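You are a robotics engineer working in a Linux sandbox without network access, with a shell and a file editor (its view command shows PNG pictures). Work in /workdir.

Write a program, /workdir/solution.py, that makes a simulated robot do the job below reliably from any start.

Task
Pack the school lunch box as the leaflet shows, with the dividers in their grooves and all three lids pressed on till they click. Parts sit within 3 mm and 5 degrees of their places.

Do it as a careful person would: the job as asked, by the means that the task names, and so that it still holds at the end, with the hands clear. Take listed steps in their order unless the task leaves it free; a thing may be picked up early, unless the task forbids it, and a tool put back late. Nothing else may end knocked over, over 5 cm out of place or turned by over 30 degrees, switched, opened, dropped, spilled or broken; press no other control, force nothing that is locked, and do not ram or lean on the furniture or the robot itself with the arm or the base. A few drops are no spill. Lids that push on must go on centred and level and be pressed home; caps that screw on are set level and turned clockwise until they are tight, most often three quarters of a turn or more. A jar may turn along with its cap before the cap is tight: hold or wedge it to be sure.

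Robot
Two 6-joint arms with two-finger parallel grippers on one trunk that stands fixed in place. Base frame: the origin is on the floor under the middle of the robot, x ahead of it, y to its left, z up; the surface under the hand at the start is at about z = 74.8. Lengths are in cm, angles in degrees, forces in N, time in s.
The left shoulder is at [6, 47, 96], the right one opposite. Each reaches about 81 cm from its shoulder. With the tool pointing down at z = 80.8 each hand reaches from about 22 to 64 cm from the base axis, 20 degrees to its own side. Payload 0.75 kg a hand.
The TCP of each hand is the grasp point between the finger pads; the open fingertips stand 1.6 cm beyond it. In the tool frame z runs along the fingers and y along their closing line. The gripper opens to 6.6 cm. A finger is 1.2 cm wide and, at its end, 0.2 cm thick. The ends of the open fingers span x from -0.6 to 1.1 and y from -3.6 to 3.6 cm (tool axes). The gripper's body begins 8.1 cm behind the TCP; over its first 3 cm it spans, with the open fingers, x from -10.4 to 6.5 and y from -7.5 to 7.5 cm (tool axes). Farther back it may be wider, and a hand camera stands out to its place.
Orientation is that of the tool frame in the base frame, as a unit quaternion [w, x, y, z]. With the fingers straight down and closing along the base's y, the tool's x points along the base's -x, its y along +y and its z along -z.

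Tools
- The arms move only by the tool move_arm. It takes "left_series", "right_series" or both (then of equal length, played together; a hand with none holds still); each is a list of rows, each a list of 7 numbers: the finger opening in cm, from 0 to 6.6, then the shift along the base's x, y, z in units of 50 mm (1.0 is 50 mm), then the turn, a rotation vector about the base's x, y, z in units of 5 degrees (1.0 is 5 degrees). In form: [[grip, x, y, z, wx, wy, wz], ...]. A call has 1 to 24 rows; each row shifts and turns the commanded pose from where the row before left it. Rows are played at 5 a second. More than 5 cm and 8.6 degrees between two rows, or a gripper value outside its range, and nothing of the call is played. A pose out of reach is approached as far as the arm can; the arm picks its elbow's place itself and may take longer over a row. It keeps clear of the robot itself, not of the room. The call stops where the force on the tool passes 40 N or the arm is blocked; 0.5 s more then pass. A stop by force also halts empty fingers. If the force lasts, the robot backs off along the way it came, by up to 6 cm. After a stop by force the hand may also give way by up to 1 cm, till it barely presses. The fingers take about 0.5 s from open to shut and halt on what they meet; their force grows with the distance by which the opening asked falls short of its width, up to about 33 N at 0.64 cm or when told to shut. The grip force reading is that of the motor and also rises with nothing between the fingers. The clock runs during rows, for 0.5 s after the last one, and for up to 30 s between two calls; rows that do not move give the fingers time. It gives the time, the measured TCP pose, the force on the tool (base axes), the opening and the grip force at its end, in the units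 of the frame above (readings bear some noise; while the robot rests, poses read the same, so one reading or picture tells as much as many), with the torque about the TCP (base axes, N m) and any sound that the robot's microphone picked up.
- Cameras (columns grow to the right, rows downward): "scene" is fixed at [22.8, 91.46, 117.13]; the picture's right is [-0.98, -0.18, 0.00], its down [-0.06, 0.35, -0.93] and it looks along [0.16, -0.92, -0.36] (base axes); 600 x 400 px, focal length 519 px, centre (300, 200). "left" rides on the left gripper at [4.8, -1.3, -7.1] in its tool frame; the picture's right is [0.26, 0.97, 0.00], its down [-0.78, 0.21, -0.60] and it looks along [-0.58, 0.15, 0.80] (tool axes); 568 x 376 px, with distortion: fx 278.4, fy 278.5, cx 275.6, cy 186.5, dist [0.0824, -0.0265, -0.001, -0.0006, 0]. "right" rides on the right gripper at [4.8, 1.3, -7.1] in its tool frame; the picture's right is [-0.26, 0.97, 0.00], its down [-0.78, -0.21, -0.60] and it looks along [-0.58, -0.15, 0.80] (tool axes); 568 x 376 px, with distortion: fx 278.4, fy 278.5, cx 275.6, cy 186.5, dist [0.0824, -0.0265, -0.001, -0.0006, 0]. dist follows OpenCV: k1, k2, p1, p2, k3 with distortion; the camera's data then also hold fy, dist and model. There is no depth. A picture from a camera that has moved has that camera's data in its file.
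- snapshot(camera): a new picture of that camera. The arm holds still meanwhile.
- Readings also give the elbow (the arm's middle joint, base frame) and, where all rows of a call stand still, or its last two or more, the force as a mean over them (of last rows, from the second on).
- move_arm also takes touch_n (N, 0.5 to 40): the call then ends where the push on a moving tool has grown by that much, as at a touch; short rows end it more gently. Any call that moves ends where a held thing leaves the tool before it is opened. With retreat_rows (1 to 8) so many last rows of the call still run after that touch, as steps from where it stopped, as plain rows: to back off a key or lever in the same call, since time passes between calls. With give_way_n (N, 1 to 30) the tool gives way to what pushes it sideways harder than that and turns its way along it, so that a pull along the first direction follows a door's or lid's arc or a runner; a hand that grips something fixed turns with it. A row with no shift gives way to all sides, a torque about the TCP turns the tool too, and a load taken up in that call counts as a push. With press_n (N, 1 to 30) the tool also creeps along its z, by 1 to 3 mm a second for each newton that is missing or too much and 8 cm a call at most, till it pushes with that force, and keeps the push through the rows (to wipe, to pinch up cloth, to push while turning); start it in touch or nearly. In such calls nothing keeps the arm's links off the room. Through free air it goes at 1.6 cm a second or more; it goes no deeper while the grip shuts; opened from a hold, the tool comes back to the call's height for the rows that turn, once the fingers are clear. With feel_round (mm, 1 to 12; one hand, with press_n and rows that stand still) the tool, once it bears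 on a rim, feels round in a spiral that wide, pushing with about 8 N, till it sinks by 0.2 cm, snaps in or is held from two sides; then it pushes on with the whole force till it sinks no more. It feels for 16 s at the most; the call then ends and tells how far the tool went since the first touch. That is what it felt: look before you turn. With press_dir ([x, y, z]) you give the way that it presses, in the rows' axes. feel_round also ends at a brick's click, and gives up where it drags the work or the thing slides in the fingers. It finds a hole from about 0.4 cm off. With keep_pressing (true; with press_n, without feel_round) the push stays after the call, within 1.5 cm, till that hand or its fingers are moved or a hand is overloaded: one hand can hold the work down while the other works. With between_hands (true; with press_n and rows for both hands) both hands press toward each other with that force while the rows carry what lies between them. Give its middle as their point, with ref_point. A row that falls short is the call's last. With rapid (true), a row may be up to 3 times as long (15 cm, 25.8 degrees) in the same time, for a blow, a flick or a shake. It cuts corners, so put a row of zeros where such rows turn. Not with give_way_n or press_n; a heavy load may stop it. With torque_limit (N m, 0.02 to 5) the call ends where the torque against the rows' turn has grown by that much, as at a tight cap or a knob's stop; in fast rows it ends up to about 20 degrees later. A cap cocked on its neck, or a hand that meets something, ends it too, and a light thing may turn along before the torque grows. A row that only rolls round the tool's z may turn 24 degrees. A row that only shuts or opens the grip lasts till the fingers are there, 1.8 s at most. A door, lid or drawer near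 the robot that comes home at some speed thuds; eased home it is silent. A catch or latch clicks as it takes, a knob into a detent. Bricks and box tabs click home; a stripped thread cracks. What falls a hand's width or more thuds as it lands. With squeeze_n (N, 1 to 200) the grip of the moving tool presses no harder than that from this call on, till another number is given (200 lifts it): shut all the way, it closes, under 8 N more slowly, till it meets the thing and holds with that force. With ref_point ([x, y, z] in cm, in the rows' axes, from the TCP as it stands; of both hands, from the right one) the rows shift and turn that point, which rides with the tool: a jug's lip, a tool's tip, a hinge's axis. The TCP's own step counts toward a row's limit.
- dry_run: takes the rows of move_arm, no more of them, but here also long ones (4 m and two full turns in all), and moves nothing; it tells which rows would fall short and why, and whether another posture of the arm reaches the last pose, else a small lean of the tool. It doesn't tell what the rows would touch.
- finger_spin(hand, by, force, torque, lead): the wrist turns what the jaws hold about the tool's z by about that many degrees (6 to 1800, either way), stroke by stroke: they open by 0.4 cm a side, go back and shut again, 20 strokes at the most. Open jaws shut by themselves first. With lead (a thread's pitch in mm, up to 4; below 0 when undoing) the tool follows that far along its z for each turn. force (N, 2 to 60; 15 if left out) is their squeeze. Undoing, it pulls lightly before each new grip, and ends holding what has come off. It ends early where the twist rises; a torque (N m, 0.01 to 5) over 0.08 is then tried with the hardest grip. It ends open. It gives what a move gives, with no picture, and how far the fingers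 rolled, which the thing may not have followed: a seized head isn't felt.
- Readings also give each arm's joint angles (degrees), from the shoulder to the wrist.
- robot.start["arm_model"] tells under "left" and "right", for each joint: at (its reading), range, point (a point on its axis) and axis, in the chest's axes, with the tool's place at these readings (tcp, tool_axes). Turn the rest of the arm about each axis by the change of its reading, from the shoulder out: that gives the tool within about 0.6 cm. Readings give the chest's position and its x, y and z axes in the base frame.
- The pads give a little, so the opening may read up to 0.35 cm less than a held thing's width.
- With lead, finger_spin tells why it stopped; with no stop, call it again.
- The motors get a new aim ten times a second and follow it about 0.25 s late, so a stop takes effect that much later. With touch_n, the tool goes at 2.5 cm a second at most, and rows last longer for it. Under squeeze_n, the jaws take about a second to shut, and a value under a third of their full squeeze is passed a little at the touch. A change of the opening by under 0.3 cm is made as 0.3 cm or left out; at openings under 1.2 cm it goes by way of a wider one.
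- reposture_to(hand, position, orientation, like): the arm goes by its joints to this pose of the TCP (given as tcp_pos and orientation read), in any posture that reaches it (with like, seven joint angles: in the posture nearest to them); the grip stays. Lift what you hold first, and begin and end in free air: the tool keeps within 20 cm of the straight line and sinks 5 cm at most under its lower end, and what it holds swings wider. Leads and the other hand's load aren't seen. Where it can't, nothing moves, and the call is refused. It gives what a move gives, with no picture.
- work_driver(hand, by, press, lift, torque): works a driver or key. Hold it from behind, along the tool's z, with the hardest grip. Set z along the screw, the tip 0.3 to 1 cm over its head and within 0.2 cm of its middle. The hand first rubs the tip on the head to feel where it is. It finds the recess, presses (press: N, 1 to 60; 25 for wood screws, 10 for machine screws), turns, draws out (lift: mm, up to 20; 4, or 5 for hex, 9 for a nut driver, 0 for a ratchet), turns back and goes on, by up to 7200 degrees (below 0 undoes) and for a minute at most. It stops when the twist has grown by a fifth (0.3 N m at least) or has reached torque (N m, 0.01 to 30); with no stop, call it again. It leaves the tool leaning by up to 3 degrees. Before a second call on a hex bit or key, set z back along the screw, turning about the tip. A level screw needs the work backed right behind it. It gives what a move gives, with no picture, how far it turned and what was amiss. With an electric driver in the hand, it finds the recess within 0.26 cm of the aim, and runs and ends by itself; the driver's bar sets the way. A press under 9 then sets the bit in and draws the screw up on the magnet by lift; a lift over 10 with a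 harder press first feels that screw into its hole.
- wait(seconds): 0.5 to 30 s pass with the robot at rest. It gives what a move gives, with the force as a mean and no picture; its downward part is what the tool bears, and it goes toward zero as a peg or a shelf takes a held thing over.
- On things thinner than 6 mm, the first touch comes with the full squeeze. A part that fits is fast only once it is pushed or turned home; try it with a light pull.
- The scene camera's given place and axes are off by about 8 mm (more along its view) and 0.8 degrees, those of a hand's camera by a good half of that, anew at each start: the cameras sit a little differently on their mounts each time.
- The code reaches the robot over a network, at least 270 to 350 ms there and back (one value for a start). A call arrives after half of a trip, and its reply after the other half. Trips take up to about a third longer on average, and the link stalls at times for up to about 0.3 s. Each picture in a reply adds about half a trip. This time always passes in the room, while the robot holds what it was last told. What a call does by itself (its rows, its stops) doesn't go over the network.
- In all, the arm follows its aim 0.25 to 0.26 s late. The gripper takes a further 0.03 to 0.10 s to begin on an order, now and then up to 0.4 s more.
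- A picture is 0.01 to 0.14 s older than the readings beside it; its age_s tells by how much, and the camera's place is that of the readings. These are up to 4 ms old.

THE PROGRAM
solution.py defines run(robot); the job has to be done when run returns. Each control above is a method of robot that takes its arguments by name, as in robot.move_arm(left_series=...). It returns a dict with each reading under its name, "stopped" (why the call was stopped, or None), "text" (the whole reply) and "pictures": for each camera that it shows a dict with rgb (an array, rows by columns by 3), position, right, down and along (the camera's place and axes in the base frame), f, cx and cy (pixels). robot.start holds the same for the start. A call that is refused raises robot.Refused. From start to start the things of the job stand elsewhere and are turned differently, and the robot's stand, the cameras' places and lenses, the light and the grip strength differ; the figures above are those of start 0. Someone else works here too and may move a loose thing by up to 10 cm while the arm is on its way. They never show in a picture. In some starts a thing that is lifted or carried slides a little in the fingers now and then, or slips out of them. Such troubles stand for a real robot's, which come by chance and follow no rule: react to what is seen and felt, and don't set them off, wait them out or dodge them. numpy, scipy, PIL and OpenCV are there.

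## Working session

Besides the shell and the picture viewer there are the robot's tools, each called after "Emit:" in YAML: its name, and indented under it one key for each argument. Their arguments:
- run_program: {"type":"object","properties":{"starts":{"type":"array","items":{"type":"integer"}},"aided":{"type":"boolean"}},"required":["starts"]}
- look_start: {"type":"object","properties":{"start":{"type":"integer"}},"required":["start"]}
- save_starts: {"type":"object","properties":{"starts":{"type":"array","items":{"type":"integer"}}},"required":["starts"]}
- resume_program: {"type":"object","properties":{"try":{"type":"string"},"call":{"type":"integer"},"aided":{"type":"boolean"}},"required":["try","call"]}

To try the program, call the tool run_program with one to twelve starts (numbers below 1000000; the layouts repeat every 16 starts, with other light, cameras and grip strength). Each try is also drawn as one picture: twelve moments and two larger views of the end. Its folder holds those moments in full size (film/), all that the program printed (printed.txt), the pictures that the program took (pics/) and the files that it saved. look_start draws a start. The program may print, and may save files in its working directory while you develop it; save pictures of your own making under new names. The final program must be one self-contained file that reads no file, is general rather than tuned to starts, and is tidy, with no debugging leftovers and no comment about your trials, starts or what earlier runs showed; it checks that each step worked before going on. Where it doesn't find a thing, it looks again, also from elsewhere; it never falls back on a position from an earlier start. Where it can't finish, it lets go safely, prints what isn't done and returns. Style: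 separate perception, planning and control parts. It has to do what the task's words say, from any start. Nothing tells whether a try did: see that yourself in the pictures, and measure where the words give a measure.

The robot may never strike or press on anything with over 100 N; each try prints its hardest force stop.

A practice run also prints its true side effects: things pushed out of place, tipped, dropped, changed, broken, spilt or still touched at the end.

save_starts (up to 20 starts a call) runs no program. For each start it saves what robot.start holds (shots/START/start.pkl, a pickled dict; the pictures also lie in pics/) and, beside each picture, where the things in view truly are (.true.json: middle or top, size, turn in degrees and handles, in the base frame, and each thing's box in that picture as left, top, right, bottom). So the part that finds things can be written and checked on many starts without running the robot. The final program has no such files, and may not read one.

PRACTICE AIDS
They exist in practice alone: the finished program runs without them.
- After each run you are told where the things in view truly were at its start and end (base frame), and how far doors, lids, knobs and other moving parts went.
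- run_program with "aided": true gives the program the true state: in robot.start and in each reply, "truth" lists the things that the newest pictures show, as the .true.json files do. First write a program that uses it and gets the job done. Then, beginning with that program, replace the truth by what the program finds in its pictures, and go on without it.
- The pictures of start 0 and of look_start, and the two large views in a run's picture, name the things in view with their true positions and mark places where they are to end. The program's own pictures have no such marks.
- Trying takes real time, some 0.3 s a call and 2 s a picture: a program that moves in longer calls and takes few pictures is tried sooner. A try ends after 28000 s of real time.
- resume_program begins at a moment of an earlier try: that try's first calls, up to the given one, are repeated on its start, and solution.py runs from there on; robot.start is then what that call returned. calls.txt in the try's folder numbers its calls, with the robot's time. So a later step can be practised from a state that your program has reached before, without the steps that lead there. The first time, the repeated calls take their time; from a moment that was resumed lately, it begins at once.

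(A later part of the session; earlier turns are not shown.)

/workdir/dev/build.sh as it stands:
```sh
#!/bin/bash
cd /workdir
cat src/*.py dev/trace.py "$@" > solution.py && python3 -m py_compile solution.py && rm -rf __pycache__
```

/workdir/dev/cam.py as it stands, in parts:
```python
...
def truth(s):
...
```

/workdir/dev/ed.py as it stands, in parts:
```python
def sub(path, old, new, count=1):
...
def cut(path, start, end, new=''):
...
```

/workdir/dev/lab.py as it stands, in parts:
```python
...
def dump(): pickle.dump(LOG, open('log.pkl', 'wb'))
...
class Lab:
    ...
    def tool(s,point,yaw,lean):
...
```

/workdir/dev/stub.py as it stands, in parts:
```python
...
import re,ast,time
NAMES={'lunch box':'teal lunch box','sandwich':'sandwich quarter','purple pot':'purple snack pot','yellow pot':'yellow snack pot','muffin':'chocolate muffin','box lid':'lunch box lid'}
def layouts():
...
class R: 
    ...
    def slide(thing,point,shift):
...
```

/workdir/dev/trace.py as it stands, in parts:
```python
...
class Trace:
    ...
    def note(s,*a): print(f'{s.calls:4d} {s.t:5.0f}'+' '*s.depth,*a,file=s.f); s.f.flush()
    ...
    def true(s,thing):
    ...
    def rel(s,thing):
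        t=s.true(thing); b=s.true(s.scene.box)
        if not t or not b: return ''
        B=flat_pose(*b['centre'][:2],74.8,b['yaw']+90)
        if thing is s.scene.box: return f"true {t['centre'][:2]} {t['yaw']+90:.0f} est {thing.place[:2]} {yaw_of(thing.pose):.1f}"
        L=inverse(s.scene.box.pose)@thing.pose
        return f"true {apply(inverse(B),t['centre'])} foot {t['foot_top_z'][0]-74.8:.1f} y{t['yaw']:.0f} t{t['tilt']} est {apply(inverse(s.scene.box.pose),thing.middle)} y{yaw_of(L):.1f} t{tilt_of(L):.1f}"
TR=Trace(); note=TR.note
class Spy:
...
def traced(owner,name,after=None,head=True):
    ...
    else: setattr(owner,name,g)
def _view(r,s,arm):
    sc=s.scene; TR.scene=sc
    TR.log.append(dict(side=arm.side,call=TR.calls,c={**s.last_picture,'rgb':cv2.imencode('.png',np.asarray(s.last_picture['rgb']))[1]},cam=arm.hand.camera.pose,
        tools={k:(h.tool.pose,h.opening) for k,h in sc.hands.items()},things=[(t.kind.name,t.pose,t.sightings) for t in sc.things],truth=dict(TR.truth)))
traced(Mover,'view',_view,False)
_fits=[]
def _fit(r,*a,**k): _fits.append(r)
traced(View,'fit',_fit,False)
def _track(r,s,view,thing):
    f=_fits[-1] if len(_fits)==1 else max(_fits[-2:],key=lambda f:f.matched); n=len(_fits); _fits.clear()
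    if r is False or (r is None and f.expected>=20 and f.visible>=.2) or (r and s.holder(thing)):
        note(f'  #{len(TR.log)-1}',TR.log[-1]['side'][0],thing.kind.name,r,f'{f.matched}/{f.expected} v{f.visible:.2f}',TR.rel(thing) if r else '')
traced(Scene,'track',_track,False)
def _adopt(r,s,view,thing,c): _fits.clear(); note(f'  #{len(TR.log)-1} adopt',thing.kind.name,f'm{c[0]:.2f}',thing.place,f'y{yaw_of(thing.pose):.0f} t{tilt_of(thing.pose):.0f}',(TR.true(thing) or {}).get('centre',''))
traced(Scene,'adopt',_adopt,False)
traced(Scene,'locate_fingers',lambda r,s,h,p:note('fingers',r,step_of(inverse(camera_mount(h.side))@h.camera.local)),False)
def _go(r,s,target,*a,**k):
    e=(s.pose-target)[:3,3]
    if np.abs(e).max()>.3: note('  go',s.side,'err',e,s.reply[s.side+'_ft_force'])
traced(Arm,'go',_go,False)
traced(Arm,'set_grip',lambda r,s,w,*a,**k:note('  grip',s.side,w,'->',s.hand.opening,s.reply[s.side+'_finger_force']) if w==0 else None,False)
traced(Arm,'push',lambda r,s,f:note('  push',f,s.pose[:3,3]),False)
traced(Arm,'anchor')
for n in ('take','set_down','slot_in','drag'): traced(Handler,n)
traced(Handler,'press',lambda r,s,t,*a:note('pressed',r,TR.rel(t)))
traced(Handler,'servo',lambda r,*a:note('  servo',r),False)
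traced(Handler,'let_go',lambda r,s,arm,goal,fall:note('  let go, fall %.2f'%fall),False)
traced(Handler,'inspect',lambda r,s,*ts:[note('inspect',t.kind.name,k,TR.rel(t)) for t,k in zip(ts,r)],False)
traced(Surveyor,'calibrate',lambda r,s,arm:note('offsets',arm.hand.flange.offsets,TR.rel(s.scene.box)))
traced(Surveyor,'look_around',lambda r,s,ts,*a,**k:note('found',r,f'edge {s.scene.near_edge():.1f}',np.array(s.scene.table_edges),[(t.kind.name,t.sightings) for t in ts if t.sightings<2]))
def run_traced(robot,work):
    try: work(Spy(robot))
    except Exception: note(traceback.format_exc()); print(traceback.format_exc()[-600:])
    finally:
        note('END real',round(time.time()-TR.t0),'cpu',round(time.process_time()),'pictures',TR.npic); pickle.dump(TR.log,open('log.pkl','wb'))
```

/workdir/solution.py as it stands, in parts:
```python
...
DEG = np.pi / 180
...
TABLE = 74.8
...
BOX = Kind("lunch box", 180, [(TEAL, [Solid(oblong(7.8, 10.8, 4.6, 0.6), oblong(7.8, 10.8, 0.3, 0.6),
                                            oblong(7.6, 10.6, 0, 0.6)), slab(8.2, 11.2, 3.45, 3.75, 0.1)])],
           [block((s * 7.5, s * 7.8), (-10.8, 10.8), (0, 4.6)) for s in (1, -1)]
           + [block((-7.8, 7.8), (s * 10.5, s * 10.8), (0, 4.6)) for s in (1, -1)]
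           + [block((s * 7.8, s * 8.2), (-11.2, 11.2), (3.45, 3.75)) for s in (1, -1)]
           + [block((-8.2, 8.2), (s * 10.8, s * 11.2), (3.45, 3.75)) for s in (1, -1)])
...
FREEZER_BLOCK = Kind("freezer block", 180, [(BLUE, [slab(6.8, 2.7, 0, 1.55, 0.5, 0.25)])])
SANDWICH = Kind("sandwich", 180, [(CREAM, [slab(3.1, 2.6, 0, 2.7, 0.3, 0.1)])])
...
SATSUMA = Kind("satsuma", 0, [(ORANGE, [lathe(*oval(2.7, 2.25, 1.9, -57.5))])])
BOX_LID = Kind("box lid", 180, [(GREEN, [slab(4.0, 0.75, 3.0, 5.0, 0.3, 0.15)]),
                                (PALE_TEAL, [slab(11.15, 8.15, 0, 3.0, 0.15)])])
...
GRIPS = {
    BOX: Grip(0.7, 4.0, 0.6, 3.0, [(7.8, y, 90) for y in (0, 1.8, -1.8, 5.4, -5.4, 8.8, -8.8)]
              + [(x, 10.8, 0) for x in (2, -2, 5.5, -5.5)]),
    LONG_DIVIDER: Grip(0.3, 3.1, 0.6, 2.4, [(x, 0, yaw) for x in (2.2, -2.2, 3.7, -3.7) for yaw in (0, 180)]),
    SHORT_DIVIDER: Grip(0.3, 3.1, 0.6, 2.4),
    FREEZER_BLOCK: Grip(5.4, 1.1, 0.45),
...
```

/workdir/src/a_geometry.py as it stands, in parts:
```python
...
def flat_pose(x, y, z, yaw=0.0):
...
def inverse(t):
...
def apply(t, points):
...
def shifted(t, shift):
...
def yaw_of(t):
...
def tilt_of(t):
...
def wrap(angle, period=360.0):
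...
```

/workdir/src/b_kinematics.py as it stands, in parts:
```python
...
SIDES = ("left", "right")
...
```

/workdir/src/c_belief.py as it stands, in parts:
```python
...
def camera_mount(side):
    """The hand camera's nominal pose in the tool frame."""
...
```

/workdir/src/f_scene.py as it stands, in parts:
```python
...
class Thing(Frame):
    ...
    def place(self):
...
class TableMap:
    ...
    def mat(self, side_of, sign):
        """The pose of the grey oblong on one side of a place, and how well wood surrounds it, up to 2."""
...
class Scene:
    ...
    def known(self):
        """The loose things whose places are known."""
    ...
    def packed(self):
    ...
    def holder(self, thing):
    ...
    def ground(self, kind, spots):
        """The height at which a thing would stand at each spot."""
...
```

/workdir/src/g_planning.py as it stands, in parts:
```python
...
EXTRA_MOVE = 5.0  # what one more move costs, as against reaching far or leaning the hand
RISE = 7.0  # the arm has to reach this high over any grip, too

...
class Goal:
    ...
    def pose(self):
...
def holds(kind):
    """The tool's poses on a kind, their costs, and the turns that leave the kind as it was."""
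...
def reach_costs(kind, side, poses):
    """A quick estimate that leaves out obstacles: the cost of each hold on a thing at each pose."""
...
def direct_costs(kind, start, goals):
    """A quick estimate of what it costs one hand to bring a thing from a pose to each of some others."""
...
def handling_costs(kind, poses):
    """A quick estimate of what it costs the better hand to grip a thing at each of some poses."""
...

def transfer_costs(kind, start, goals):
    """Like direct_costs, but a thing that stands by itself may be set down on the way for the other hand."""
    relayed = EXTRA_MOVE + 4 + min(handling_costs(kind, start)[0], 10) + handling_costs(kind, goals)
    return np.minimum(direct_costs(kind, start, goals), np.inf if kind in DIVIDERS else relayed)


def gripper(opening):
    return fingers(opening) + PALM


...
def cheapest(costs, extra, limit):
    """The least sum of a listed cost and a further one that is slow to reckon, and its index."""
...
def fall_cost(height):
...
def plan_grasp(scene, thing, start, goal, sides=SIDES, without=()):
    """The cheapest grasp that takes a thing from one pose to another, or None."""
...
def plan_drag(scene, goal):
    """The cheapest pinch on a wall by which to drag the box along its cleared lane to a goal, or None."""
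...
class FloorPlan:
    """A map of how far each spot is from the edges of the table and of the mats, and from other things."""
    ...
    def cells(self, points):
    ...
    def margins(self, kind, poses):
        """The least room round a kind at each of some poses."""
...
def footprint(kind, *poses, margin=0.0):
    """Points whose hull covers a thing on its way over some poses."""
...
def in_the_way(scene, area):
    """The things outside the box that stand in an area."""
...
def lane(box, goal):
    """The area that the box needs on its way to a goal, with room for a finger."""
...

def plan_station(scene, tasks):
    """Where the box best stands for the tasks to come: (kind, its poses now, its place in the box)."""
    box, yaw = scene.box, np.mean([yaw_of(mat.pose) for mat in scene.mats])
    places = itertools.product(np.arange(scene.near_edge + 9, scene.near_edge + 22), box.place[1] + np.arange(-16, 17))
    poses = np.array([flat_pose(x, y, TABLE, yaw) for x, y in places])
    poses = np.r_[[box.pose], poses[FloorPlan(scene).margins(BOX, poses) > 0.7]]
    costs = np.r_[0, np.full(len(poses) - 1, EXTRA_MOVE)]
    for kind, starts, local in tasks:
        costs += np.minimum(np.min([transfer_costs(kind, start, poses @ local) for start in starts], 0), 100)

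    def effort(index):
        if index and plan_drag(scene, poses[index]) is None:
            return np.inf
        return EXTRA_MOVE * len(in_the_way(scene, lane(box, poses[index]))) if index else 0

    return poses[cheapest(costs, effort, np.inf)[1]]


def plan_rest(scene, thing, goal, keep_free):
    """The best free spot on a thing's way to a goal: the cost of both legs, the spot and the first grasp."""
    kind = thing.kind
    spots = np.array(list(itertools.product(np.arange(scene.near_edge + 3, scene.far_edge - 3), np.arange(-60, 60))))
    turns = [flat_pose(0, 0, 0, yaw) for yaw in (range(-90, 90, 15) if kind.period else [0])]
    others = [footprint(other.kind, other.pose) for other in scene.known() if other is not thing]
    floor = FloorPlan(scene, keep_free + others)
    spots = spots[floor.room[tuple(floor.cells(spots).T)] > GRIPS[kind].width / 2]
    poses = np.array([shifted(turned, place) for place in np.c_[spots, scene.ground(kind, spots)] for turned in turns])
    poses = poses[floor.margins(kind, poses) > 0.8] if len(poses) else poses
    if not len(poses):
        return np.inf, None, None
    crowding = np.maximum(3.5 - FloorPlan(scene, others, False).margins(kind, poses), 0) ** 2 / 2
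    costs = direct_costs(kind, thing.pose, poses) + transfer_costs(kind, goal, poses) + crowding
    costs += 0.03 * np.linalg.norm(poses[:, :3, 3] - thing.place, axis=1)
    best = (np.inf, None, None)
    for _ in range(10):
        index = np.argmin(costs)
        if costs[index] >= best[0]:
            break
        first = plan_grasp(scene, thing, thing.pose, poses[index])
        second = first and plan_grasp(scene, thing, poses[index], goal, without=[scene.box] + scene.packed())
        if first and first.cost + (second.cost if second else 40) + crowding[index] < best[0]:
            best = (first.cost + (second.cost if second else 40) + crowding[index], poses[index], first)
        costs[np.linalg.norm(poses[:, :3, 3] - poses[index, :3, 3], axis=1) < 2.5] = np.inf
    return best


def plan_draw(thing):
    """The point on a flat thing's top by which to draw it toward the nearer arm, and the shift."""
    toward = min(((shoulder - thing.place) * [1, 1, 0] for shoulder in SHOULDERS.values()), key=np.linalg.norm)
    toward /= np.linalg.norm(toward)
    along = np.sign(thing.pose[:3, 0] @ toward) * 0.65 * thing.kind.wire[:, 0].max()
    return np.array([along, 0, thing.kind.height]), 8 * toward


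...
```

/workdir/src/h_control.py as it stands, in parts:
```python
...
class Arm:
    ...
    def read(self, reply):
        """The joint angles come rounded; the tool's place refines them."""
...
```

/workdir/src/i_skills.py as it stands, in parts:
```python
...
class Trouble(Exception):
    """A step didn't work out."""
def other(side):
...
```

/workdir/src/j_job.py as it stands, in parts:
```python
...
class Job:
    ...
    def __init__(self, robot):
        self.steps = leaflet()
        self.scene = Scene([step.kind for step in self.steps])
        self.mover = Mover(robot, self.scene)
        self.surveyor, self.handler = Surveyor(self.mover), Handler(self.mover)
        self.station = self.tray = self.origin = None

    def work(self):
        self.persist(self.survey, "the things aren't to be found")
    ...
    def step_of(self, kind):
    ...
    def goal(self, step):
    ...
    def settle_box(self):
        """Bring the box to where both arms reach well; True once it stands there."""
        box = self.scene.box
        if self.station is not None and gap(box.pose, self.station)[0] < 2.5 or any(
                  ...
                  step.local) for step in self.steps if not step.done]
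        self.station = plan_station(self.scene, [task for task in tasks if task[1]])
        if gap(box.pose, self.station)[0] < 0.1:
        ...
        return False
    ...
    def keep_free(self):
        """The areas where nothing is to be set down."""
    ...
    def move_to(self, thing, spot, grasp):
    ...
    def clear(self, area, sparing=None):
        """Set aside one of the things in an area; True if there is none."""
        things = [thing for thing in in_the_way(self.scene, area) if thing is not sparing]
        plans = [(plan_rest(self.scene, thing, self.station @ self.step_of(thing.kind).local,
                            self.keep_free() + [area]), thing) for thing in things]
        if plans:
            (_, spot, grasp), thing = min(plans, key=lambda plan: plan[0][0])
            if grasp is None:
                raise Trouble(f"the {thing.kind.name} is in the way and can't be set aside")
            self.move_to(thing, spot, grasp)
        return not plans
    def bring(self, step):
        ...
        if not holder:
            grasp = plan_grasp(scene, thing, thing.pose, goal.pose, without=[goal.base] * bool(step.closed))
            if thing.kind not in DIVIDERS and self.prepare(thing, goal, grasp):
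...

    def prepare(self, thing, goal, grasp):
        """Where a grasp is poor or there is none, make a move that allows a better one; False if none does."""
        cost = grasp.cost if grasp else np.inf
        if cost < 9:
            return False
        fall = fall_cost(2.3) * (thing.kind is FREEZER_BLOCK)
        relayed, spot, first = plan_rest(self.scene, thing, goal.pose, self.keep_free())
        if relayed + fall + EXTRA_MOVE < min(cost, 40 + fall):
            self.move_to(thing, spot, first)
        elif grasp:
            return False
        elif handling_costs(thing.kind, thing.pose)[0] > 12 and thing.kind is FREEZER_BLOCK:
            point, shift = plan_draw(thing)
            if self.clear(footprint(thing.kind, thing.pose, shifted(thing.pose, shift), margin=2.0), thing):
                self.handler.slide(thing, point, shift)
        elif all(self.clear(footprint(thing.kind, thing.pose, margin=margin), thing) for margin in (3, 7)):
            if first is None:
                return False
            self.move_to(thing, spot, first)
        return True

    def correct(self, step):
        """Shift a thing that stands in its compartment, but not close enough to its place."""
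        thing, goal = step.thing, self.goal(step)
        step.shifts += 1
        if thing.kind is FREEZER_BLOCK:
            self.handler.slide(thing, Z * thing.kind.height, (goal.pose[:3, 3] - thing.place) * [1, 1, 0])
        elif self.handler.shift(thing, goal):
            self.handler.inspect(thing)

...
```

```bash
cd /workdir && python3 - <<'E'
s=open('dev/trace.py').read()
a=s.index("def _view(r,s,arm):")
s=s[:a]+'''def _view(r,s,arm):
    sc=s.scene; TR.scene=sc; d=r.picture.data
    TR.log.append(dict(side=arm.side,call=TR.calls,c={**d,'rgb':cv2.imencode('.png',np.asarray(d['rgb']))[1]},cam=arm.hand.camera.pose,
        tools={k:(h.tool.pose,h.opening) for k,h in sc.hands.items()},things=[(t.kind.name,t.pose,t.sightings) for t in sc.things],truth=dict(TR.truth),mats=[m.pose for m in sc.mats]))
traced(Mover,'view',_view,False)
_fits=[]
def _fit(r,*a,**k): _fits.append(r)
traced(View,'fit',_fit,False)
def _track(r,s,view,thing):
    f=_fits[-1] if len(_fits)==1 else max(_fits[-2:],key=lambda f:f.matched); n=len(_fits); _fits.clear()
    if r is False or (r is None and f.expected>=20 and f.visible>=.2) or (r and s.holder(thing)):
        note(f'  #{len(TR.log)-1}',TR.log[-1]['side'][0],thing.kind.name,r,f'{f.matched}/{f.expected} v{f.visible:.2f}',TR.rel(thing) if r else '')
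traced(Scene,'track',_track,False)
def _adopt(r,s,view,thing,c): _fits.clear(); note(f'  #{len(TR.log)-1} adopt',thing.kind.name,f'm{c[0]:.2f}',thing.place,f'y{yaw_of(thing.pose):.0f} t{tilt_of(thing.pose):.0f}',(TR.true(thing) or {}).get('centre',''))
traced(Scene,'adopt',_adopt,False)
traced(Scene,'locate_fingers',lambda r,s,h,p:note('fingers',r,step_of(inverse(camera_mount(h.side))@h.camera.local)),False)
traced(TableMap,'mat',lambda r,*a:note('mat',r[0][:2,3],'%.0f %.2f'%(yaw_of(r[0]),r[1])),False)
traced(Scene,'settle_mats',lambda r,s,m:note('mats',r,'edges %.1f %.1f'%(s.near_edge,s.far_edge),[t['centre'] for n in ('white draining board','grey snack board') for t in TR.truth.get(n,[])]),False)
def _go(r,s,target,*a,**k):
    e=(s.pose-target)[:3,3]
    if np.abs(e).max()>.3: note('  go',s.side,'err',e,s.reply[s.side+'_ft_force'])
traced(Arm,'go',_go,False)
traced(Arm,'set_grip',lambda r,s,w,*a,**k:note('  grip',s.side,w,'->',s.hand.opening,s.reply[s.side+'_finger_force']) if w==0 else None,False)
traced(Arm,'push',lambda r,s,f:note('  push',f,s.pose[:3,3]),False)
traced(Arm,'anchor')
for n in ('take','set_down','slot_in','drag','shift','slide','press'): traced(Handler,n)
traced(Handler,'servo',lambda r,*a:note('  servo',r),False)
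traced(Handler,'let_go',lambda r,s,arm,goal,fall:note('  let go, fall %.2f'%fall),False)
traced(Handler,'inspect',lambda r,s,t:note('INSPECT',t.kind.name,TR.rel(t)),False)
traced(Surveyor,'calibrate',lambda r,s,arm:note('offsets',arm.hand.flange.offsets,TR.rel(s.scene.box)))
traced(Surveyor,'look_around',lambda r,s,ts,*a,**k:note('found',r,[(t.kind.name,t.sightings) for t in ts if t.sightings<2]))
traced(Job,'pack',lambda r,s,st:note('DONE',st.thing.kind.name,TR.rel(st.thing)),False)
for n in ('move_to','put_back'): traced(Job,n)
_print=print
def print(*a,**k):
    if 'file' not in k: note('PRINT',*a)
    _print(*a,**k)
_run=run
def run(robot):
    try: _run(Spy(robot))
    except Exception: note(traceback.format_exc()); _print('CRASH',traceback.format_exc()[-600:])
    finally:
        note('END real',round(time.time()-TR.t0),'cpu',round(time.process_time()),'pictures',TR.npic); pickle.dump(TR.log,open('log.pkl','wb'))
'''
s=s.replace("'box lid':'lunch box lid'}","'box lid':'lunch box lid','closed purple pot':'purple snack pot','closed yellow pot':'yellow snack pot'}")
s=s.replace("f\"true {apply(inverse(B),t['centre'])} foot","f\"true {apply(inverse(B),t['centre'])} foot")
open('dev/trace.py','w').write(s)
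E
bash dev/build.sh && python3 dev/stub.py 12 2 14 15; cat dev/u3.py
```

```text
12 7s sw:r1/l25->ASIDE[ 48.5 -28. ] | DRAG[45.5  4.8] l1/l15 | long d:l1/l15 | long d:l3/l30 | short d:l1/l10 | short d:l4/l35 | Y pot:r1/l25->ASIDE[ 45.5 -12. ] | P pot:r6/l45->ASIDE[58.5  0. ] | SLIDE[ 62.87 -19.82] | freezer block:r17/l40 | satsuma:r1/l20->ASIDE[ 53.5 -15. ] | muffin:r1/l25->ASIDE[ 60.5 -21. ] | Y pot lid:r4/l35->ASIDE[ 61.5 -12. ] | sw:r8/l45->ASIDE[ 66.5 -23. ] | sw:r0/l-0->ASIDE[ 50.5 -26. ] | satsuma:r1/l25->ASIDE[ 54.5 -12. ] | muffin:r4/l45->ASIDE[ 66.5 -16. ] | sw:r0/l-0->ASIDE[ 49.5 -31. ] | sw:r0/l-0->ASIDE[ 49.5 -31. ] | sw:r0/l-0->ASIDE[ 49.5 -31. ] | FAIL the sw can't be put in its place
2 4s satsuma:l0/l10->ASIDE[35.5 18. ] | DRAG[40.5  0.8] l1/l15 | long d:l1/l10 | long d:l4/l30 | short d:l0/l10 | short d:l4/l35 | freezer block:r19/l35 | sw:r5/l30 | sw:r3/l15 | P pot:r4/l40 | Y pot:r2/l35 | P pot lid:r5/l40 | Y pot lid:r3/l30 | muffin:r1/l15 | satsuma:l7/l20 | box lid:l2/l25
14 7s sw:l1/l20->ASIDE[59.5 26. ] | DRAG[35.5  9.8] l0/l-0 | long d:l1/l-0 | long d:l1/l-0 | short d:l0/l-0 | short d:l1/l10 | freezer block:r18/l35->ASIDE[49.5  6. ] | freezer block:l11/l25 | sw:l2/l20 | sw:r0/l-0->ASIDE[35.5 -7. ] | sw:l4/l25 | P pot:l5/l45 | Y pot:r5/l40 | P pot lid:r8/l45 | Y pot lid:l5/l40 | muffin:r3/l25 | satsuma:r5/l5 | box lid:l0/l-0
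15 9s satsuma:r0/l-0->ASIDE[ 44.5 -26. ] | P pot:r0/l5->ASIDE[ 47.5 -46. ] | DRAG[35.5 -2.2] r1/l-5 | long d:l1/l10 | long d:l5/l30 | short d:l0/l5 | short d:l3/l35 | freezer block:r10/l15 | sw:r2/l10 | sw:r1/l-0 | P pot:r2/l30 | Y pot:r1/l25 | P pot lid:r2/l30 | Y pot lid:r2/l20 | muffin:r0/l5 | satsuma:r2/l-0 | box lid:l2/l25
__name__='x'
exec(open('/workdir/dev/stub.py').read())
L=layouts()
for n in (1,2,12):
    job,log=make(n,L[n]); job.survey()
    for st in job.steps[:4]: job.pack(st)
    sc=job.scene; f=sc.parts[4]; goal=job.goal(job.steps[4]); tools,costs,turns=holds(FREEZER_BLOCK); ob=Obstacles(sc,[f])
    print(n,f.place,goal.pose[:3,3],log[:2])
    for t,c in list(zip(tools,costs))[::2]:
        row=[]
        for side in SIDES:
            a=[(posture_cost(side,f.pose@u@t),ob.clearance(f.pose@u@t,6.6),stretch(side,f.pose@u@t)) for u in turns]; b=[(posture_cost(side,goal.pose@u@t),ob.drop(goal.pose@u@t,5.85)) for u in turns]
            row.append((np.array(min(a,key=lambda x:x[2])),np.array(min(b))))
        print(round(-yaw_and_lean(t)[1][1]),round(c,1),*row[0],*row[1])
    print(plan_rest(sc,f,goal.pose,job.keep_free()))
```

```bash
cd /workdir && python3 - <<'E'
exec(open('dev/ed.py').read())
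cut('g_','def plan_rest(scene','def plan_draw(thing)','''def plan_rest(scene, thing, goal, keep_free, without=()):
    """The best free spot on a thing's way to a goal: the cost of both legs, the spot and the first grasp."""
    kind = thing.kind
    spots = np.array(list(itertools.product(np.arange(scene.near_edge + 3, scene.far_edge - 3), np.arange(-60, 60))))
    turns = [flat_pose(0, 0, 0, yaw) for yaw in (range(-90, 90, 15) if kind.period else [0])]
    others = [footprint(other.kind, other.pose) for other in scene.known() if other not in [thing, *without]]
    floor = FloorPlan(scene, keep_free + others)
    spots = spots[floor.room[tuple(floor.cells(spots).T)] > GRIPS[kind].width / 2]
    poses = np.array([shifted(turned, place) for place in np.c_[spots, scene.ground(kind, spots)] for turned in turns])
    poses = poses[floor.margins(kind, poses) > 0.8] if len(poses) else poses
    best = (np.inf, None, None)
    if not len(poses):
        return best
    crowding = np.maximum(3.5 - FloorPlan(scene, others, False).margins(kind, poses), 0) ** 2 / 2
    costs = direct_costs(kind, thing.pose, poses) + np.minimum(direct_costs(kind, goal, poses), NO_WAY_ON) + crowding
    costs += 0.03 * np.linalg.norm(poses[:, :3, 3] - thing.place, axis=1)
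    for _ in range(20):
        index = np.argmin(costs)
        if costs[index] >= best[0]:
            break
        first = plan_grasp(scene, thing, thing.pose, poses[index], without=without)
        if first:
            second = plan_grasp(scene, thing, poses[index], goal, without=[scene.box, *scene.packed(), *without])
            cost = first.cost + min(second.cost if second else np.inf, NO_WAY_ON) + crowding[index]
            best = min(best, (cost, poses[index], first), key=lambda plan: plan[0])
        alike = np.abs(wrap(np.arctan2(poses[:, 1, 0], poses[:, 0, 0]) / DEG - yaw_of(poses[index]), 180)) < 40
        costs[alike & (np.linalg.norm(poses[:, :3, 3] - poses[index, :3, 3], axis=1) < 2.5)] = np.inf
    return best


''')
sub('g_','RISE = 7.0','NO_WAY_ON = 35.0  # what it costs if a thing that is set down can\'t go on to its goal from there\nRISE = 7.0')
cut('j_','    def prepare(self','    def correct(self','''    def prepare(self, thing, goal, grasp):
        """Where a grasp is poor or there is none, make a move that allows a better one; False if none does."""
        scene, cost = self.scene, grasp.cost if grasp else np.inf
        if cost < 9:
            return False
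        relayed, spot, first = plan_rest(scene, thing, goal.pose, self.keep_free())
        if relayed < NO_WAY_ON and relayed + EXTRA_MOVE + fall_cost(2.3) * (thing.kind is FREEZER_BLOCK) < cost:
            self.move_to(thing, spot, first)
            return True
        return grasp is None and self.unblock(thing, goal)

    def unblock(self, thing, goal):
        """Make a move for a thing that can't be gripped, or can't be handed on; False if there is none."""
        scene = self.scene
        if plan_grasp(scene, thing, thing.pose, thing.pose):
            loose = [part for part in scene.known() if part.kind not in DIVIDERS + (BOX, BOX_LID) and not part.parent]
            relayed, spot, _ = plan_rest(scene, thing, goal.pose, self.keep_free(), loose)
            areas = [footprint(thing.kind, spot, margin=margin) for margin in (2.5, 5)] if relayed < NO_WAY_ON else []
        elif thing.kind is FREEZER_BLOCK and handling_costs(thing.kind, thing.pose)[0] > 12:
            point, shift = plan_draw(thing)
            if self.clear(footprint(thing.kind, thing.pose, shifted(thing.pose, shift), margin=2.0), thing):
                self.handler.slide(thing, point, shift)
            return True
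        else:
            areas = []
        areas += [footprint(thing.kind, thing.pose, margin=margin) for margin in (3, 7)]
        return not all(self.clear(area, thing) for area in areas)

''')
E
(python3 dev/stub.py 12 0 1 2 3 4 5 6 &  python3 dev/stub.py 7 8 9 10 11 13 14 15; wait)
```

```text
12 4s sw:r1/l25->ASIDE[ 50.5 -26. ] | DRAG[45.5  4.8] l1/l15 | long d:l1/l15 | long d:l3/l30 | short d:l1/l10 | short d:l4/l35 | Y pot:r1/l25->ASIDE[ 45.5 -12. ] | P pot:r6/l45->ASIDE[58.5  0. ] | SLIDE[ 62.87 -19.82] | freezer block:r17/l40 | satsuma:r1/l20->ASIDE[ 55.5 -18. ] | Y pot:r2/l30->ASIDE[ 61.5 -23. ] | sw:r1/l5->ASIDE[ 46.5 -13. ] | sw:r2/l10->ASIDE[ 46.5 -13. ] | sw:r2/l10->ASIDE[ 46.5 -13. ] | sw:r2/l10->ASIDE[ 46.5 -13. ] | sw:r2/l10->ASIDE[ 46.5 -13. ] | sw:r2/l10->ASIDE[ 46.5 -13. ] | sw:r2/l10->ASIDE[ 46.5 -13. ] | sw:r2/l10->ASIDE[ 46.5 -13. ] | FAIL the sw can't be put in its place
7 7s sw:r0/l-0->ASIDE[ 36.5 -18. ] | DRAG[35.5 -0.2] l0/l5 | long d:l1/l5 | long d:l4/l25 | short d:l0/l5 | short d:l3/l30 | freezer block:r11/l25 | sw:r3/l20 | sw:r1/l-10 | P pot:r2/l35 | Y pot:r1/l25 | P pot lid:r3/l30 | Y pot lid:r2/l25 | muffin:r0/l5 | satsuma:r2/l-0 | box lid:l1/l20
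0 8s sw:r3/l15->ASIDE[ 56.5 -33. ] | DRAG[35.5 -0.2] l0/l5 | long d:l1/l5 | long d:l4/l25 | short d:l0/l5 | short d:l3/l30 | freezer block:r12/l25 | sw:r3/l20 | sw:r1/l10 | P pot:r2/l35 | Y pot:r1/l25 | P pot lid:r3/l35 | Y pot lid:r2/l25 | muffin:r0/l5 | satsuma:r2/l-0 | box lid:l1/l20
8 7s P pot:r0/l10->ASIDE[ 48.5 -17. ] | DRAG[35.5 -0.2] l0/l5 | long d:l1/l5 | long d:l4/l25 | short d:l0/l5 | short d:l3/l30 | freezer block:r12/l25 | sw:r3/l-15 | sw:r4/l-0 | P pot:r2/l35 | Y pot:r1/l25 | P pot lid:r3/l30 | Y pot lid:r2/l25 | muffin:r0/l5 | satsuma:r2/l-0 | box lid:l1/l20
1 8s sw:r0/l5->ASIDE[34.5 -7. ] | DRAG[35.5  9.8] l0/l-0 | long d:l1/l-0 | long d:l1/l-0 | short d:l0/l-0 | short d:l1/l10 | freezer block:r17/l35->ASIDE[49.5  6. ] | freezer block:l11/l25 | sw:l3/l30 | sw:r0/l-0->ASIDE[34.5 -7. ] | sw:l3/l25 | P pot:l5/l45 | Y pot:r5/l40 | P pot lid:r8/l45 | Y pot lid:r6/l45 | muffin:r3/l25 | satsuma:r5/l5 | box lid:l0/l-0
9 7s DRAG[36.5 -0.2] r1/l-5 | long d:l1/l10 | long d:l4/l-20 | short d:l0/l5 | short d:l3/l30 | freezer block:r11/l15 | sw:r3/l20 | sw:r2/l10 | P pot:r4/l30 | Y pot:r1/l25 | P pot lid:r3/l35 | Y pot lid:r2/l25 | muffin:r1/l5 | satsuma:r2/l-0 | box lid:l1/l20
2 4s satsuma:l0/l10->ASIDE[35.5 18. ] | DRAG[40.5  0.8] l1/l15 | long d:l1/l10 | long d:l4/l30 | short d:l0/l10 | short d:l4/l35 | freezer block:r19/l35 | sw:r5/l30 | sw:r3/l15 | P pot:r4/l40 | Y pot:r2/l35 | P pot lid:r5/l40 | Y pot lid:r3/l30 | muffin:r1/l15 | satsuma:l7/l20 | box lid:l2/l25
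10 6s sw:r1/l-10->ASIDE[ 54.5 -27. ] | DRAG[40.5 -2.2] r2/l-10 | long d:l2/l20 | long d:l6/l35 | short d:l1/l15 | short d:l5/l40 | freezer block:r14/l25 | sw:r3/l20 | sw:r2/l10 | P pot:r3/l35 | Y pot:r1/l30 | P pot lid:r4/l35 | Y pot lid:r2/l25 | muffin:r1/l5 | satsuma:r2/l-0 | box lid:l3/l35
3 7s P pot:r0/l15->ASIDE[ 48.5 -17. ] | DRAG[35.5 -0.2] l0/l5 | long d:l1/l5 | long d:l3/l25 | short d:l0/l5 | short d:l3/l30 | freezer block:r12/l25 | sw:r3/l15 | sw:r4/l5 | P pot:r2/l35 | Y pot:r1/l25 | P pot lid:r3/l30 | Y pot lid:r2/l25 | muffin:r0/l5 | satsuma:r2/l-0 | box lid:l1/l20
11 7s satsuma:r0/l-0->ASIDE[ 45.5 -25. ] | DRAG[40.5 -2.2] l2/l20 | long d:l2/l20 | long d:l6/l35 | short d:l1/l15 | short d:l5/l40 | freezer block:r14/l25 | sw:r3/l20 | sw:r2/l10 | P pot:r3/l35 | Y pot:r2/l30 | P pot lid:r3/l35 | Y pot lid:r2/l25 | muffin:r1/l5 | satsuma:r2/l-0 | box lid:l3/l30
4 7s muffin:r0/l-0->ASIDE[ 40.5 -23. ] | DRAG[35.5 -0.2] l0/l5 | long d:l1/l5 | long d:l4/l-20 | short d:l0/l5 | short d:l3/l30 | freezer block:r12/l25 | sw:r3/l15 | sw:r4/l-0 | P pot:r2/l35 | Y pot:r1/l25 | P pot lid:r3/l30 | Y pot lid:r2/l25 | muffin:r0/l5 | satsuma:r2/l-0 | box lid:l1/l20
13 7s satsuma:r0/l10->ASIDE[ 37.5 -12. ] | DRAG[35.5  4.8] l0/l5 | long d:l1/l-0 | long d:l1/l-10 | short d:l0/l-0 | short d:l1/l20 | freezer block:r15/l25 | sw:r6/l25 | sw:r4/l-15 | P pot:l2/l30 | Y pot:r3/l35 | P pot lid:r5/l45 | Y pot lid:r4/l35 | muffin:r1/l15 | satsuma:r3/l-0 | box lid:l1/l10
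5 6s DRAG[35.5  1.8] l0/l5 | long d:l1/l-0 | long d:l3/l-15 | short d:l0/l-0 | short d:l2/l25 | freezer block:r12/l25 | sw:r4/l20 | sw:r2/l10 | P pot:r3/l35 | Y pot:r2/l30 | P pot lid:r4/l35 | Y pot lid:r2/l25 | muffin:r1/l5 | satsuma:r2/l-0 | box lid:l1/l15
14 7s sw:l1/l20->ASIDE[59.5 26. ] | DRAG[35.5  9.8] l0/l-0 | long d:l1/l-0 | long d:l1/l-0 | short d:l0/l-0 | short d:l1/l10 | freezer block:r18/l35->ASIDE[49.5  6. ] | freezer block:l11/l25 | sw:l2/l20 | sw:r0/l-0->ASIDE[35.5 -7. ] | sw:l4/l25 | P pot:l5/l45 | Y pot:r5/l40 | P pot lid:r8/l45 | Y pot lid:l5/l40 | muffin:r3/l25 | satsuma:r5/l5 | box lid:l0/l-0
6 7s sw:r0/l-0->ASIDE[ 40.5 -17. ] | DRAG[35.5 -0.2] l0/l5 | long d:l1/l5 | long d:l4/l-20 | short d:l0/l-0 | short d:l3/l30 | freezer block:r12/l25 | sw:r3/l20 | sw:r1/l10 | P pot:r2/l35 | Y pot:r1/l25 | P pot lid:r3/l30 | Y pot lid:r2/l25 | muffin:r1/l5 | satsuma:r2/l-0 | box lid:l1/l20
15 8s satsuma:r0/l-0->ASIDE[ 44.5 -26. ] | P pot:r0/l5->ASIDE[ 47.5 -46. ] | DRAG[35.5 -2.2] r1/l-5 | long d:l1/l10 | long d:l5/l30 | short d:l0/l5 | short d:l3/l35 | freezer block:r10/l15 | sw:r2/l10 | sw:r1/l-0 | P pot:r2/l30 | Y pot:r1/l25 | P pot lid:r2/l30 | Y pot lid:r2/l20 | muffin:r0/l5 | satsuma:r2/l-0 | box lid:l2/l25
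```

```bash
cd /workdir && python3 - <<'E'
exec(open('dev/ed.py').read())
sub('g_','''def plan_rest(scene, thing, goal, keep_free, without=()):
    """The best free spot on a thing's way to a goal: the cost of both legs, the spot and the first grasp."""''',
'''def plan_rest(scene, thing, goal, keep_free, without=(), gone=()):
    """The best free spot on a thing's way to a goal: the cost of both legs, the spot and the first grasp.

    Some things may be left out of account altogether, and others as gone by the second leg."""''')
sub('g_','without=[scene.box, *scene.packed(), *without])','without=[*without, *gone])')
sub('j_','''        plans = [(plan_rest(self.scene, thing, self.station @ self.step_of(thing.kind).local,
                            self.keep_free() + [area]), thing) for thing in things]''','''        plans = [(plan_rest(self.scene, thing, self.station @ self.step_of(thing.kind).local, self.keep_free() + [area],
                            gone=[self.scene.box, *self.scene.packed()]), thing) for thing in things]''')
sub('j_','''thing.pose, goal.pose, without=[goal.base] * bool(step.closed))''','''thing.pose, goal.pose)''')
E
(python3 dev/stub.py 12 1 &  python3 dev/stub.py 14 13; wait)
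```

```text
Going on after a mishap: the sandwich can't be reached.
Going on after a mishap: the sandwich can't be reached.
Going on after a mishap: the sandwich can't be reached.
Going on after a mishap: the sandwich can't be reached.
Going on after a mishap: the sandwich can't be reached.
Going on after a mishap: the sandwich can't be reached.
Going on after a mishap: the sandwich can't be reached.
Going on after a mishap: the sandwich can't be reached.
Going on after a mishap: the sandwich can't be reached.
12 7s sw:r1/l25->ASIDE[ 50.5 -26. ] | DRAG[45.5  4.8] l1/l15 | long d:l1/l15 | long d:l3/l30 | short d:l1/l10 | short d:l4/l35 | Y pot:r1/l25->ASIDE[ 45.5 -12. ] | P pot:r6/l45->ASIDE[58.5  0. ] | SLIDE[ 62.87 -19.82] | freezer block:r17/l40 | sw:r0/l5->ASIDE[ 51.5 -25. ] | FAIL the sw can't be put in its place
14 34s sw:l1/l20->ASIDE[59.5 26. ] | DRAG[35.5  9.8] l0/l-0 | long d:l1/l-0 | long d:l1/l-0 | short d:l0/l-0 | short d:l1/l10 | freezer block:r18/l35->ASIDE[49.5  6. ] | freezer block:l11/l25 | sw:l2/l20 | sw:r10/l45 | P pot:l5/l45 | Y pot:r5/l40 | P pot lid:r8/l45 | Y pot lid:l5/l40 | muffin:r3/l25 | satsuma:r5/l5 | box lid:l0/l-0
1 34s sw:r0/l5->ASIDE[34.5 -7. ] | DRAG[35.5  9.8] l0/l-0 | long d:l1/l-0 | long d:l1/l-0 | short d:l0/l-0 | short d:l1/l10 | freezer block:r17/l35->ASIDE[49.5  6. ] | freezer block:l11/l25 | sw:l3/l30 | sw:r10/l45 | P pot:l5/l45 | Y pot:r5/l40 | P pot lid:r8/l45 | Y pot lid:r6/l45 | muffin:r3/l25 | satsuma:r5/l5 | box lid:l0/l-0
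13 15s satsuma:r0/l10->ASIDE[ 37.5 -12. ] | DRAG[35.5  4.8] l0/l5 | long d:l1/l-0 | long d:l1/l-10 | short d:l0/l-0 | short d:l1/l20 | freezer block:r15/l25 | sw:r6/l25 | sw:r4/l-15 | P pot:l2/l30 | Y pot:r3/l35 | P pot lid:r5/l45 | Y pot lid:r4/l35 | muffin:r1/l15 | satsuma:r3/l-0 | box lid:l1/l10
```

```bash
cd /workdir && python3 - <<'E'
exec(open('dev/ed.py').read())
cut('g_','def transfer_costs(kind','def gripper(opening)','''def transfer_costs(kind, start, goals, handover=4.0):
    """Like direct_costs, but a thing that stands by itself may be set down on the way for the other hand."""
    relayed = EXTRA_MOVE + handover + min(handling_costs(kind, start)[0], 10) + handling_costs(kind, goals)
    return np.minimum(direct_costs(kind, start, goals), np.inf if kind in DIVIDERS else relayed)


''')
cut('g_','def plan_station(scene','def plan_rest(scene','''def table_spots(scene):
    return np.array(list(itertools.product(np.arange(scene.near_edge + 3, scene.far_edge - 3), np.arange(-60, 60))))


def handover_costs(scene, stations):
    """For each pose of the box, what it costs both hands to reach the best spot that it leaves free."""
    floor, spots = FloorPlan(scene), table_spots(scene)
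    spots = spots[floor.room[tuple(floor.cells(spots).T)] > 3.5]
    places = np.c_[spots, scene.ground(SANDWICH, spots)]
    poses, costs = np.array([pose(place) for place in places]), holds(SATSUMA)[1]
    costs = sum((np.where(costs > 1.5, np.inf, costs) + reach_costs(SATSUMA, side, poses)).min(1) for side in SIDES)
    free = [(np.abs(apply(inverse(station), places)[:, :2]) > (12.8, 15.8)).any(1) for station in stations]
    return np.minimum(np.where(free, costs, np.inf).min(1), NO_WAY_ON)


def plan_station(scene, tasks, shunned):
    """Where the box best stands for the tasks to come: (kind, its poses now, its place in the box)."""
    box, yaw = scene.box, np.mean([yaw_of(mat.pose) for mat in scene.mats])
    places = itertools.product(np.arange(scene.near_edge + 9, scene.near_edge + 22), box.place[1] + np.arange(-16, 17))
    poses = np.array([flat_pose(x, y, TABLE, yaw) for x, y in places])
    poses = np.r_[[box.pose], poses[FloorPlan(scene).margins(BOX, poses) > 0.7]]
    costs, handover = np.r_[0, np.full(len(poses) - 1, EXTRA_MOVE)], handover_costs(scene, poses)
    for kind, starts, local in tasks:
        costs += np.minimum(np.min([transfer_costs(kind, start, poses @ local, handover) for start in starts], 0), 100)
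    for at in shunned:
        costs += 100 * (np.linalg.norm(poses[:, :3, 3] - at[:3, 3], axis=1) < 3)

    def effort(index):
        if index and plan_drag(scene, poses[index]) is None:
            return np.inf
        return EXTRA_MOVE * len(in_the_way(scene, lane(box, poses[index]))) if index else 0

    return poses[cheapest(costs, effort, np.inf)[1]]


''')
sub('g_','''    kind = thing.kind
    spots = np.array(list(itertools.product(np.arange(scene.near_edge + 3, scene.far_edge - 3), np.arange(-60, 60))))
''','''    kind, spots = thing.kind, table_spots(scene)
''')
sub('j_','[task for task in tasks if task[1]])','[task for task in tasks if task[1]], self.shunned)')
sub('j_','''        self.station = self.tray = self.origin = None
''','''        self.station = self.tray = self.origin = None
        self.shunned = []
''')
sub('j_','''            if grasp is None:
                raise Trouble(f"the {thing.kind.name} can't be reached")''','''            if grasp is None:
                self.shunned, self.station = self.shunned + [scene.box.pose], None
                raise Trouble(f"the {thing.kind.name} can't be reached")''')
E
(python3 dev/stub.py 12 0 1 2 3 4 5 6 &  python3 dev/stub.py 7 8 9 10 11 13 14 15; wait)
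```

```text
12 6s sw:r1/l25->ASIDE[ 50.5 -26. ] | DRAG[45.5 12.8] l2/l20 | long d:l1/l-0 | long d:l1/l10 | short d:l0/l-0 | short d:l2/l20 | Y pot:r1/l25->ASIDE[40.5 -4. ] | P pot:r2/l35->ASIDE[48.5 -4. ] | SLIDE[ 62.87 -19.82] | Y pot:l2/l30->ASIDE[59.5 21. ] | P pot:l3/l40->ASIDE[59.5 12. ] | freezer block:r3/l35->ASIDE[44.5 -4. ] | freezer block:l16/l30 | sw:r1/l15->ASIDE[40.5 -4. ] | sw:l4/l30 | sw:r1/l15->ASIDE[40.5 -4. ] | sw:l4/l25 | P pot:l3/l35 | Y pot:l1/l25 | P pot lid:r3/l30->ASIDE[40.5 -4. ] | P pot lid:l2/l30 | Y pot lid:r1/l15->ASIDE[40.5 -4. ] | Y pot lid:l2/l25 | muffin:r8/l40 | satsuma:r8/l30 | box lid:l4/l15
7 13s sw:r0/l-0->ASIDE[ 36.5 -18. ] | DRAG[35.5 -0.2] l0/l5 | long d:l1/l5 | long d:l4/l25 | short d:l0/l5 | short d:l3/l30 | freezer block:r11/l25 | sw:r3/l20 | sw:r1/l-10 | P pot:r2/l35 | Y pot:r1/l25 | P pot lid:r3/l30 | Y pot lid:r2/l25 | muffin:r0/l5 | satsuma:r2/l-0 | box lid:l1/l20
0 15s sw:r3/l15->ASIDE[ 56.5 -33. ] | DRAG[35.5 -0.2] l0/l5 | long d:l1/l5 | long d:l4/l25 | short d:l0/l5 | short d:l3/l30 | freezer block:r12/l25 | sw:r3/l20 | sw:r1/l10 | P pot:r2/l35 | Y pot:r1/l25 | P pot lid:r3/l35 | Y pot lid:r2/l25 | muffin:r0/l5 | satsuma:r2/l-0 | box lid:l1/l20
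8 15s P pot:r0/l10->ASIDE[ 48.5 -17. ] | DRAG[35.5 -0.2] l0/l5 | long d:l1/l5 | long d:l4/l25 | short d:l0/l5 | short d:l3/l30 | freezer block:r12/l25 | sw:r3/l-15 | sw:r4/l-0 | P pot:r2/l35 | Y pot:r1/l25 | P pot lid:r3/l30 | Y pot lid:r2/l25 | muffin:r0/l5 | satsuma:r2/l-0 | box lid:l1/l20
1 9s long d:l1/l-0 | long d:l1/l10 | short d:l0/l-0 | short d:l2/l20 | freezer block:r7/l30->ASIDE[30.5 11. ] | freezer block:l8/l5 | sw:l3/l20 | sw:r1/l10->ASIDE[30.5  1. ] | sw:l1/l10 | P pot:l5/l45 | Y pot:r0/l15->ASIDE[30.5  1. ] | Y pot:l0/l10 | P pot lid:r1/l15->ASIDE[30.5  1. ] | P pot lid:l0/l10 | Y pot lid:r0/l10->ASIDE[30.5  1. ] | Y pot lid:l0/l5 | muffin:l8/l40 | satsuma:r9/l30 | box lid:l1/l10
2 8s satsuma:l0/l10->ASIDE[35.5 18. ] | DRAG[40.5  0.8] l1/l15 | long d:l1/l10 | long d:l4/l30 | short d:l0/l10 | short d:l4/l35 | freezer block:r19/l35 | sw:r5/l30 | sw:r3/l15 | P pot:r4/l40 | Y pot:r2/l35 | P pot lid:r5/l40 | Y pot lid:r3/l30 | muffin:r1/l15 | satsuma:l7/l20 | box lid:l2/l25
9 23s DRAG[36.5 -0.2] r1/l-5 | long d:l1/l10 | long d:l4/l-20 | short d:l0/l5 | short d:l3/l30 | freezer block:r11/l15 | sw:r3/l20 | sw:r2/l10 | P pot:r4/l30 | Y pot:r1/l25 | P pot lid:r3/l35 | Y pot lid:r2/l25 | muffin:r1/l5 | satsuma:r2/l-0 | box lid:l1/l20
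3 15s P pot:r0/l15->ASIDE[ 48.5 -17. ] | DRAG[35.5 -0.2] l0/l5 | long d:l1/l5 | long d:l3/l25 | short d:l0/l5 | short d:l3/l30 | freezer block:r12/l25 | sw:r3/l15 | sw:r4/l5 | P pot:r2/l35 | Y pot:r1/l25 | P pot lid:r3/l30 | Y pot lid:r2/l25 | muffin:r0/l5 | satsuma:r2/l-0 | box lid:l1/l20
10 15s sw:r1/l-10->ASIDE[ 54.5 -27. ] | DRAG[40.5 -2.2] r2/l-10 | long d:l2/l20 | long d:l6/l35 | short d:l1/l15 | short d:l5/l40 | freezer block:r14/l25 | sw:r3/l20 | sw:r2/l10 | P pot:r3/l35 | Y pot:r1/l30 | P pot lid:r4/l35 | Y pot lid:r2/l25 | muffin:r1/l5 | satsuma:r2/l-0 | box lid:l3/l35
4 15s muffin:r0/l-0->ASIDE[ 40.5 -23. ] | DRAG[35.5 -0.2] l0/l5 | long d:l1/l5 | long d:l4/l-20 | short d:l0/l5 | short d:l3/l30 | freezer block:r12/l25 | sw:r3/l15 | sw:r4/l-0 | P pot:r2/l35 | Y pot:r1/l25 | P pot lid:r3/l30 | Y pot lid:r2/l25 | muffin:r0/l5 | satsuma:r2/l-0 | box lid:l1/l20
11 13s satsuma:r0/l-0->ASIDE[ 45.5 -25. ] | DRAG[40.5 -2.2] l2/l20 | long d:l2/l20 | long d:l6/l35 | short d:l1/l15 | short d:l5/l40 | freezer block:r14/l25 | sw:r3/l20 | sw:r2/l10 | P pot:r3/l35 | Y pot:r2/l30 | P pot lid:r3/l35 | Y pot lid:r2/l25 | muffin:r1/l5 | satsuma:r2/l-0 | box lid:l3/l30
5 15s DRAG[35.5  1.8] l0/l5 | long d:l1/l-0 | long d:l3/l-15 | short d:l0/l-0 | short d:l2/l25 | freezer block:r12/l25 | sw:r4/l20 | sw:r2/l10 | P pot:r3/l35 | Y pot:r2/l30 | P pot lid:r4/l35 | Y pot lid:r2/l25 | muffin:r1/l5 | satsuma:r2/l-0 | box lid:l1/l15
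13 15s satsuma:r0/l10->ASIDE[ 37.5 -12. ] | DRAG[35.5  4.8] l0/l5 | long d:l1/l-0 | long d:l1/l-10 | short d:l0/l-0 | short d:l1/l20 | freezer block:r15/l25 | sw:r6/l25 | sw:r4/l-15 | P pot:l2/l30 | Y pot:r3/l35 | P pot lid:r5/l45 | Y pot lid:r4/l35 | muffin:r1/l15 | satsuma:r3/l-0 | box lid:l1/l10
6 15s sw:r0/l-0->ASIDE[ 40.5 -17. ] | DRAG[35.5 -0.2] l0/l5 | long d:l1/l5 | long d:l4/l-20 | short d:l0/l-0 | short d:l3/l30 | freezer block:r12/l25 | sw:r3/l20 | sw:r1/l10 | P pot:r2/l35 | Y pot:r1/l25 | P pot lid:r3/l30 | Y pot lid:r2/l25 | muffin:r1/l5 | satsuma:r2/l-0 | box lid:l1/l20
14 6s long d:l1/l-0 | long d:l1/l10 | short d:l0/l-0 | short d:l2/l20 | freezer block:r9/l40->ASIDE[30.5 17. ] | freezer block:l8/l5 | sw:l2/l10 | sw:r1/l10->ASIDE[30.5  1. ] | sw:l1/l10 | P pot:l5/l45 | Y pot:r0/l15->ASIDE[30.5  1. ] | Y pot:l0/l10 | P pot lid:r1/l15->ASIDE[30.5  1. ] | P pot lid:l0/l10 | Y pot lid:l4/l40 | muffin:r9/l40 | satsuma:r9/l30 | box lid:l1/l10
15 27s satsuma:r0/l-0->ASIDE[ 44.5 -26. ] | P pot:r0/l5->ASIDE[ 47.5 -46. ] | DRAG[35.5 -2.2] r1/l-5 | long d:l1/l10 | long d:l5/l30 | short d:l0/l5 | short d:l3/l35 | freezer block:r10/l15 | sw:r2/l10 | sw:r1/l-0 | P pot:r2/l30 | Y pot:r1/l25 | P pot lid:r2/l30 | Y pot lid:r2/l20 | muffin:r0/l5 | satsuma:r2/l-0 | box lid:l2/l25
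```

```bash
cd /workdir && bash dev/build.sh && cp -r src backup/src_b
```

```text
(no output)
```

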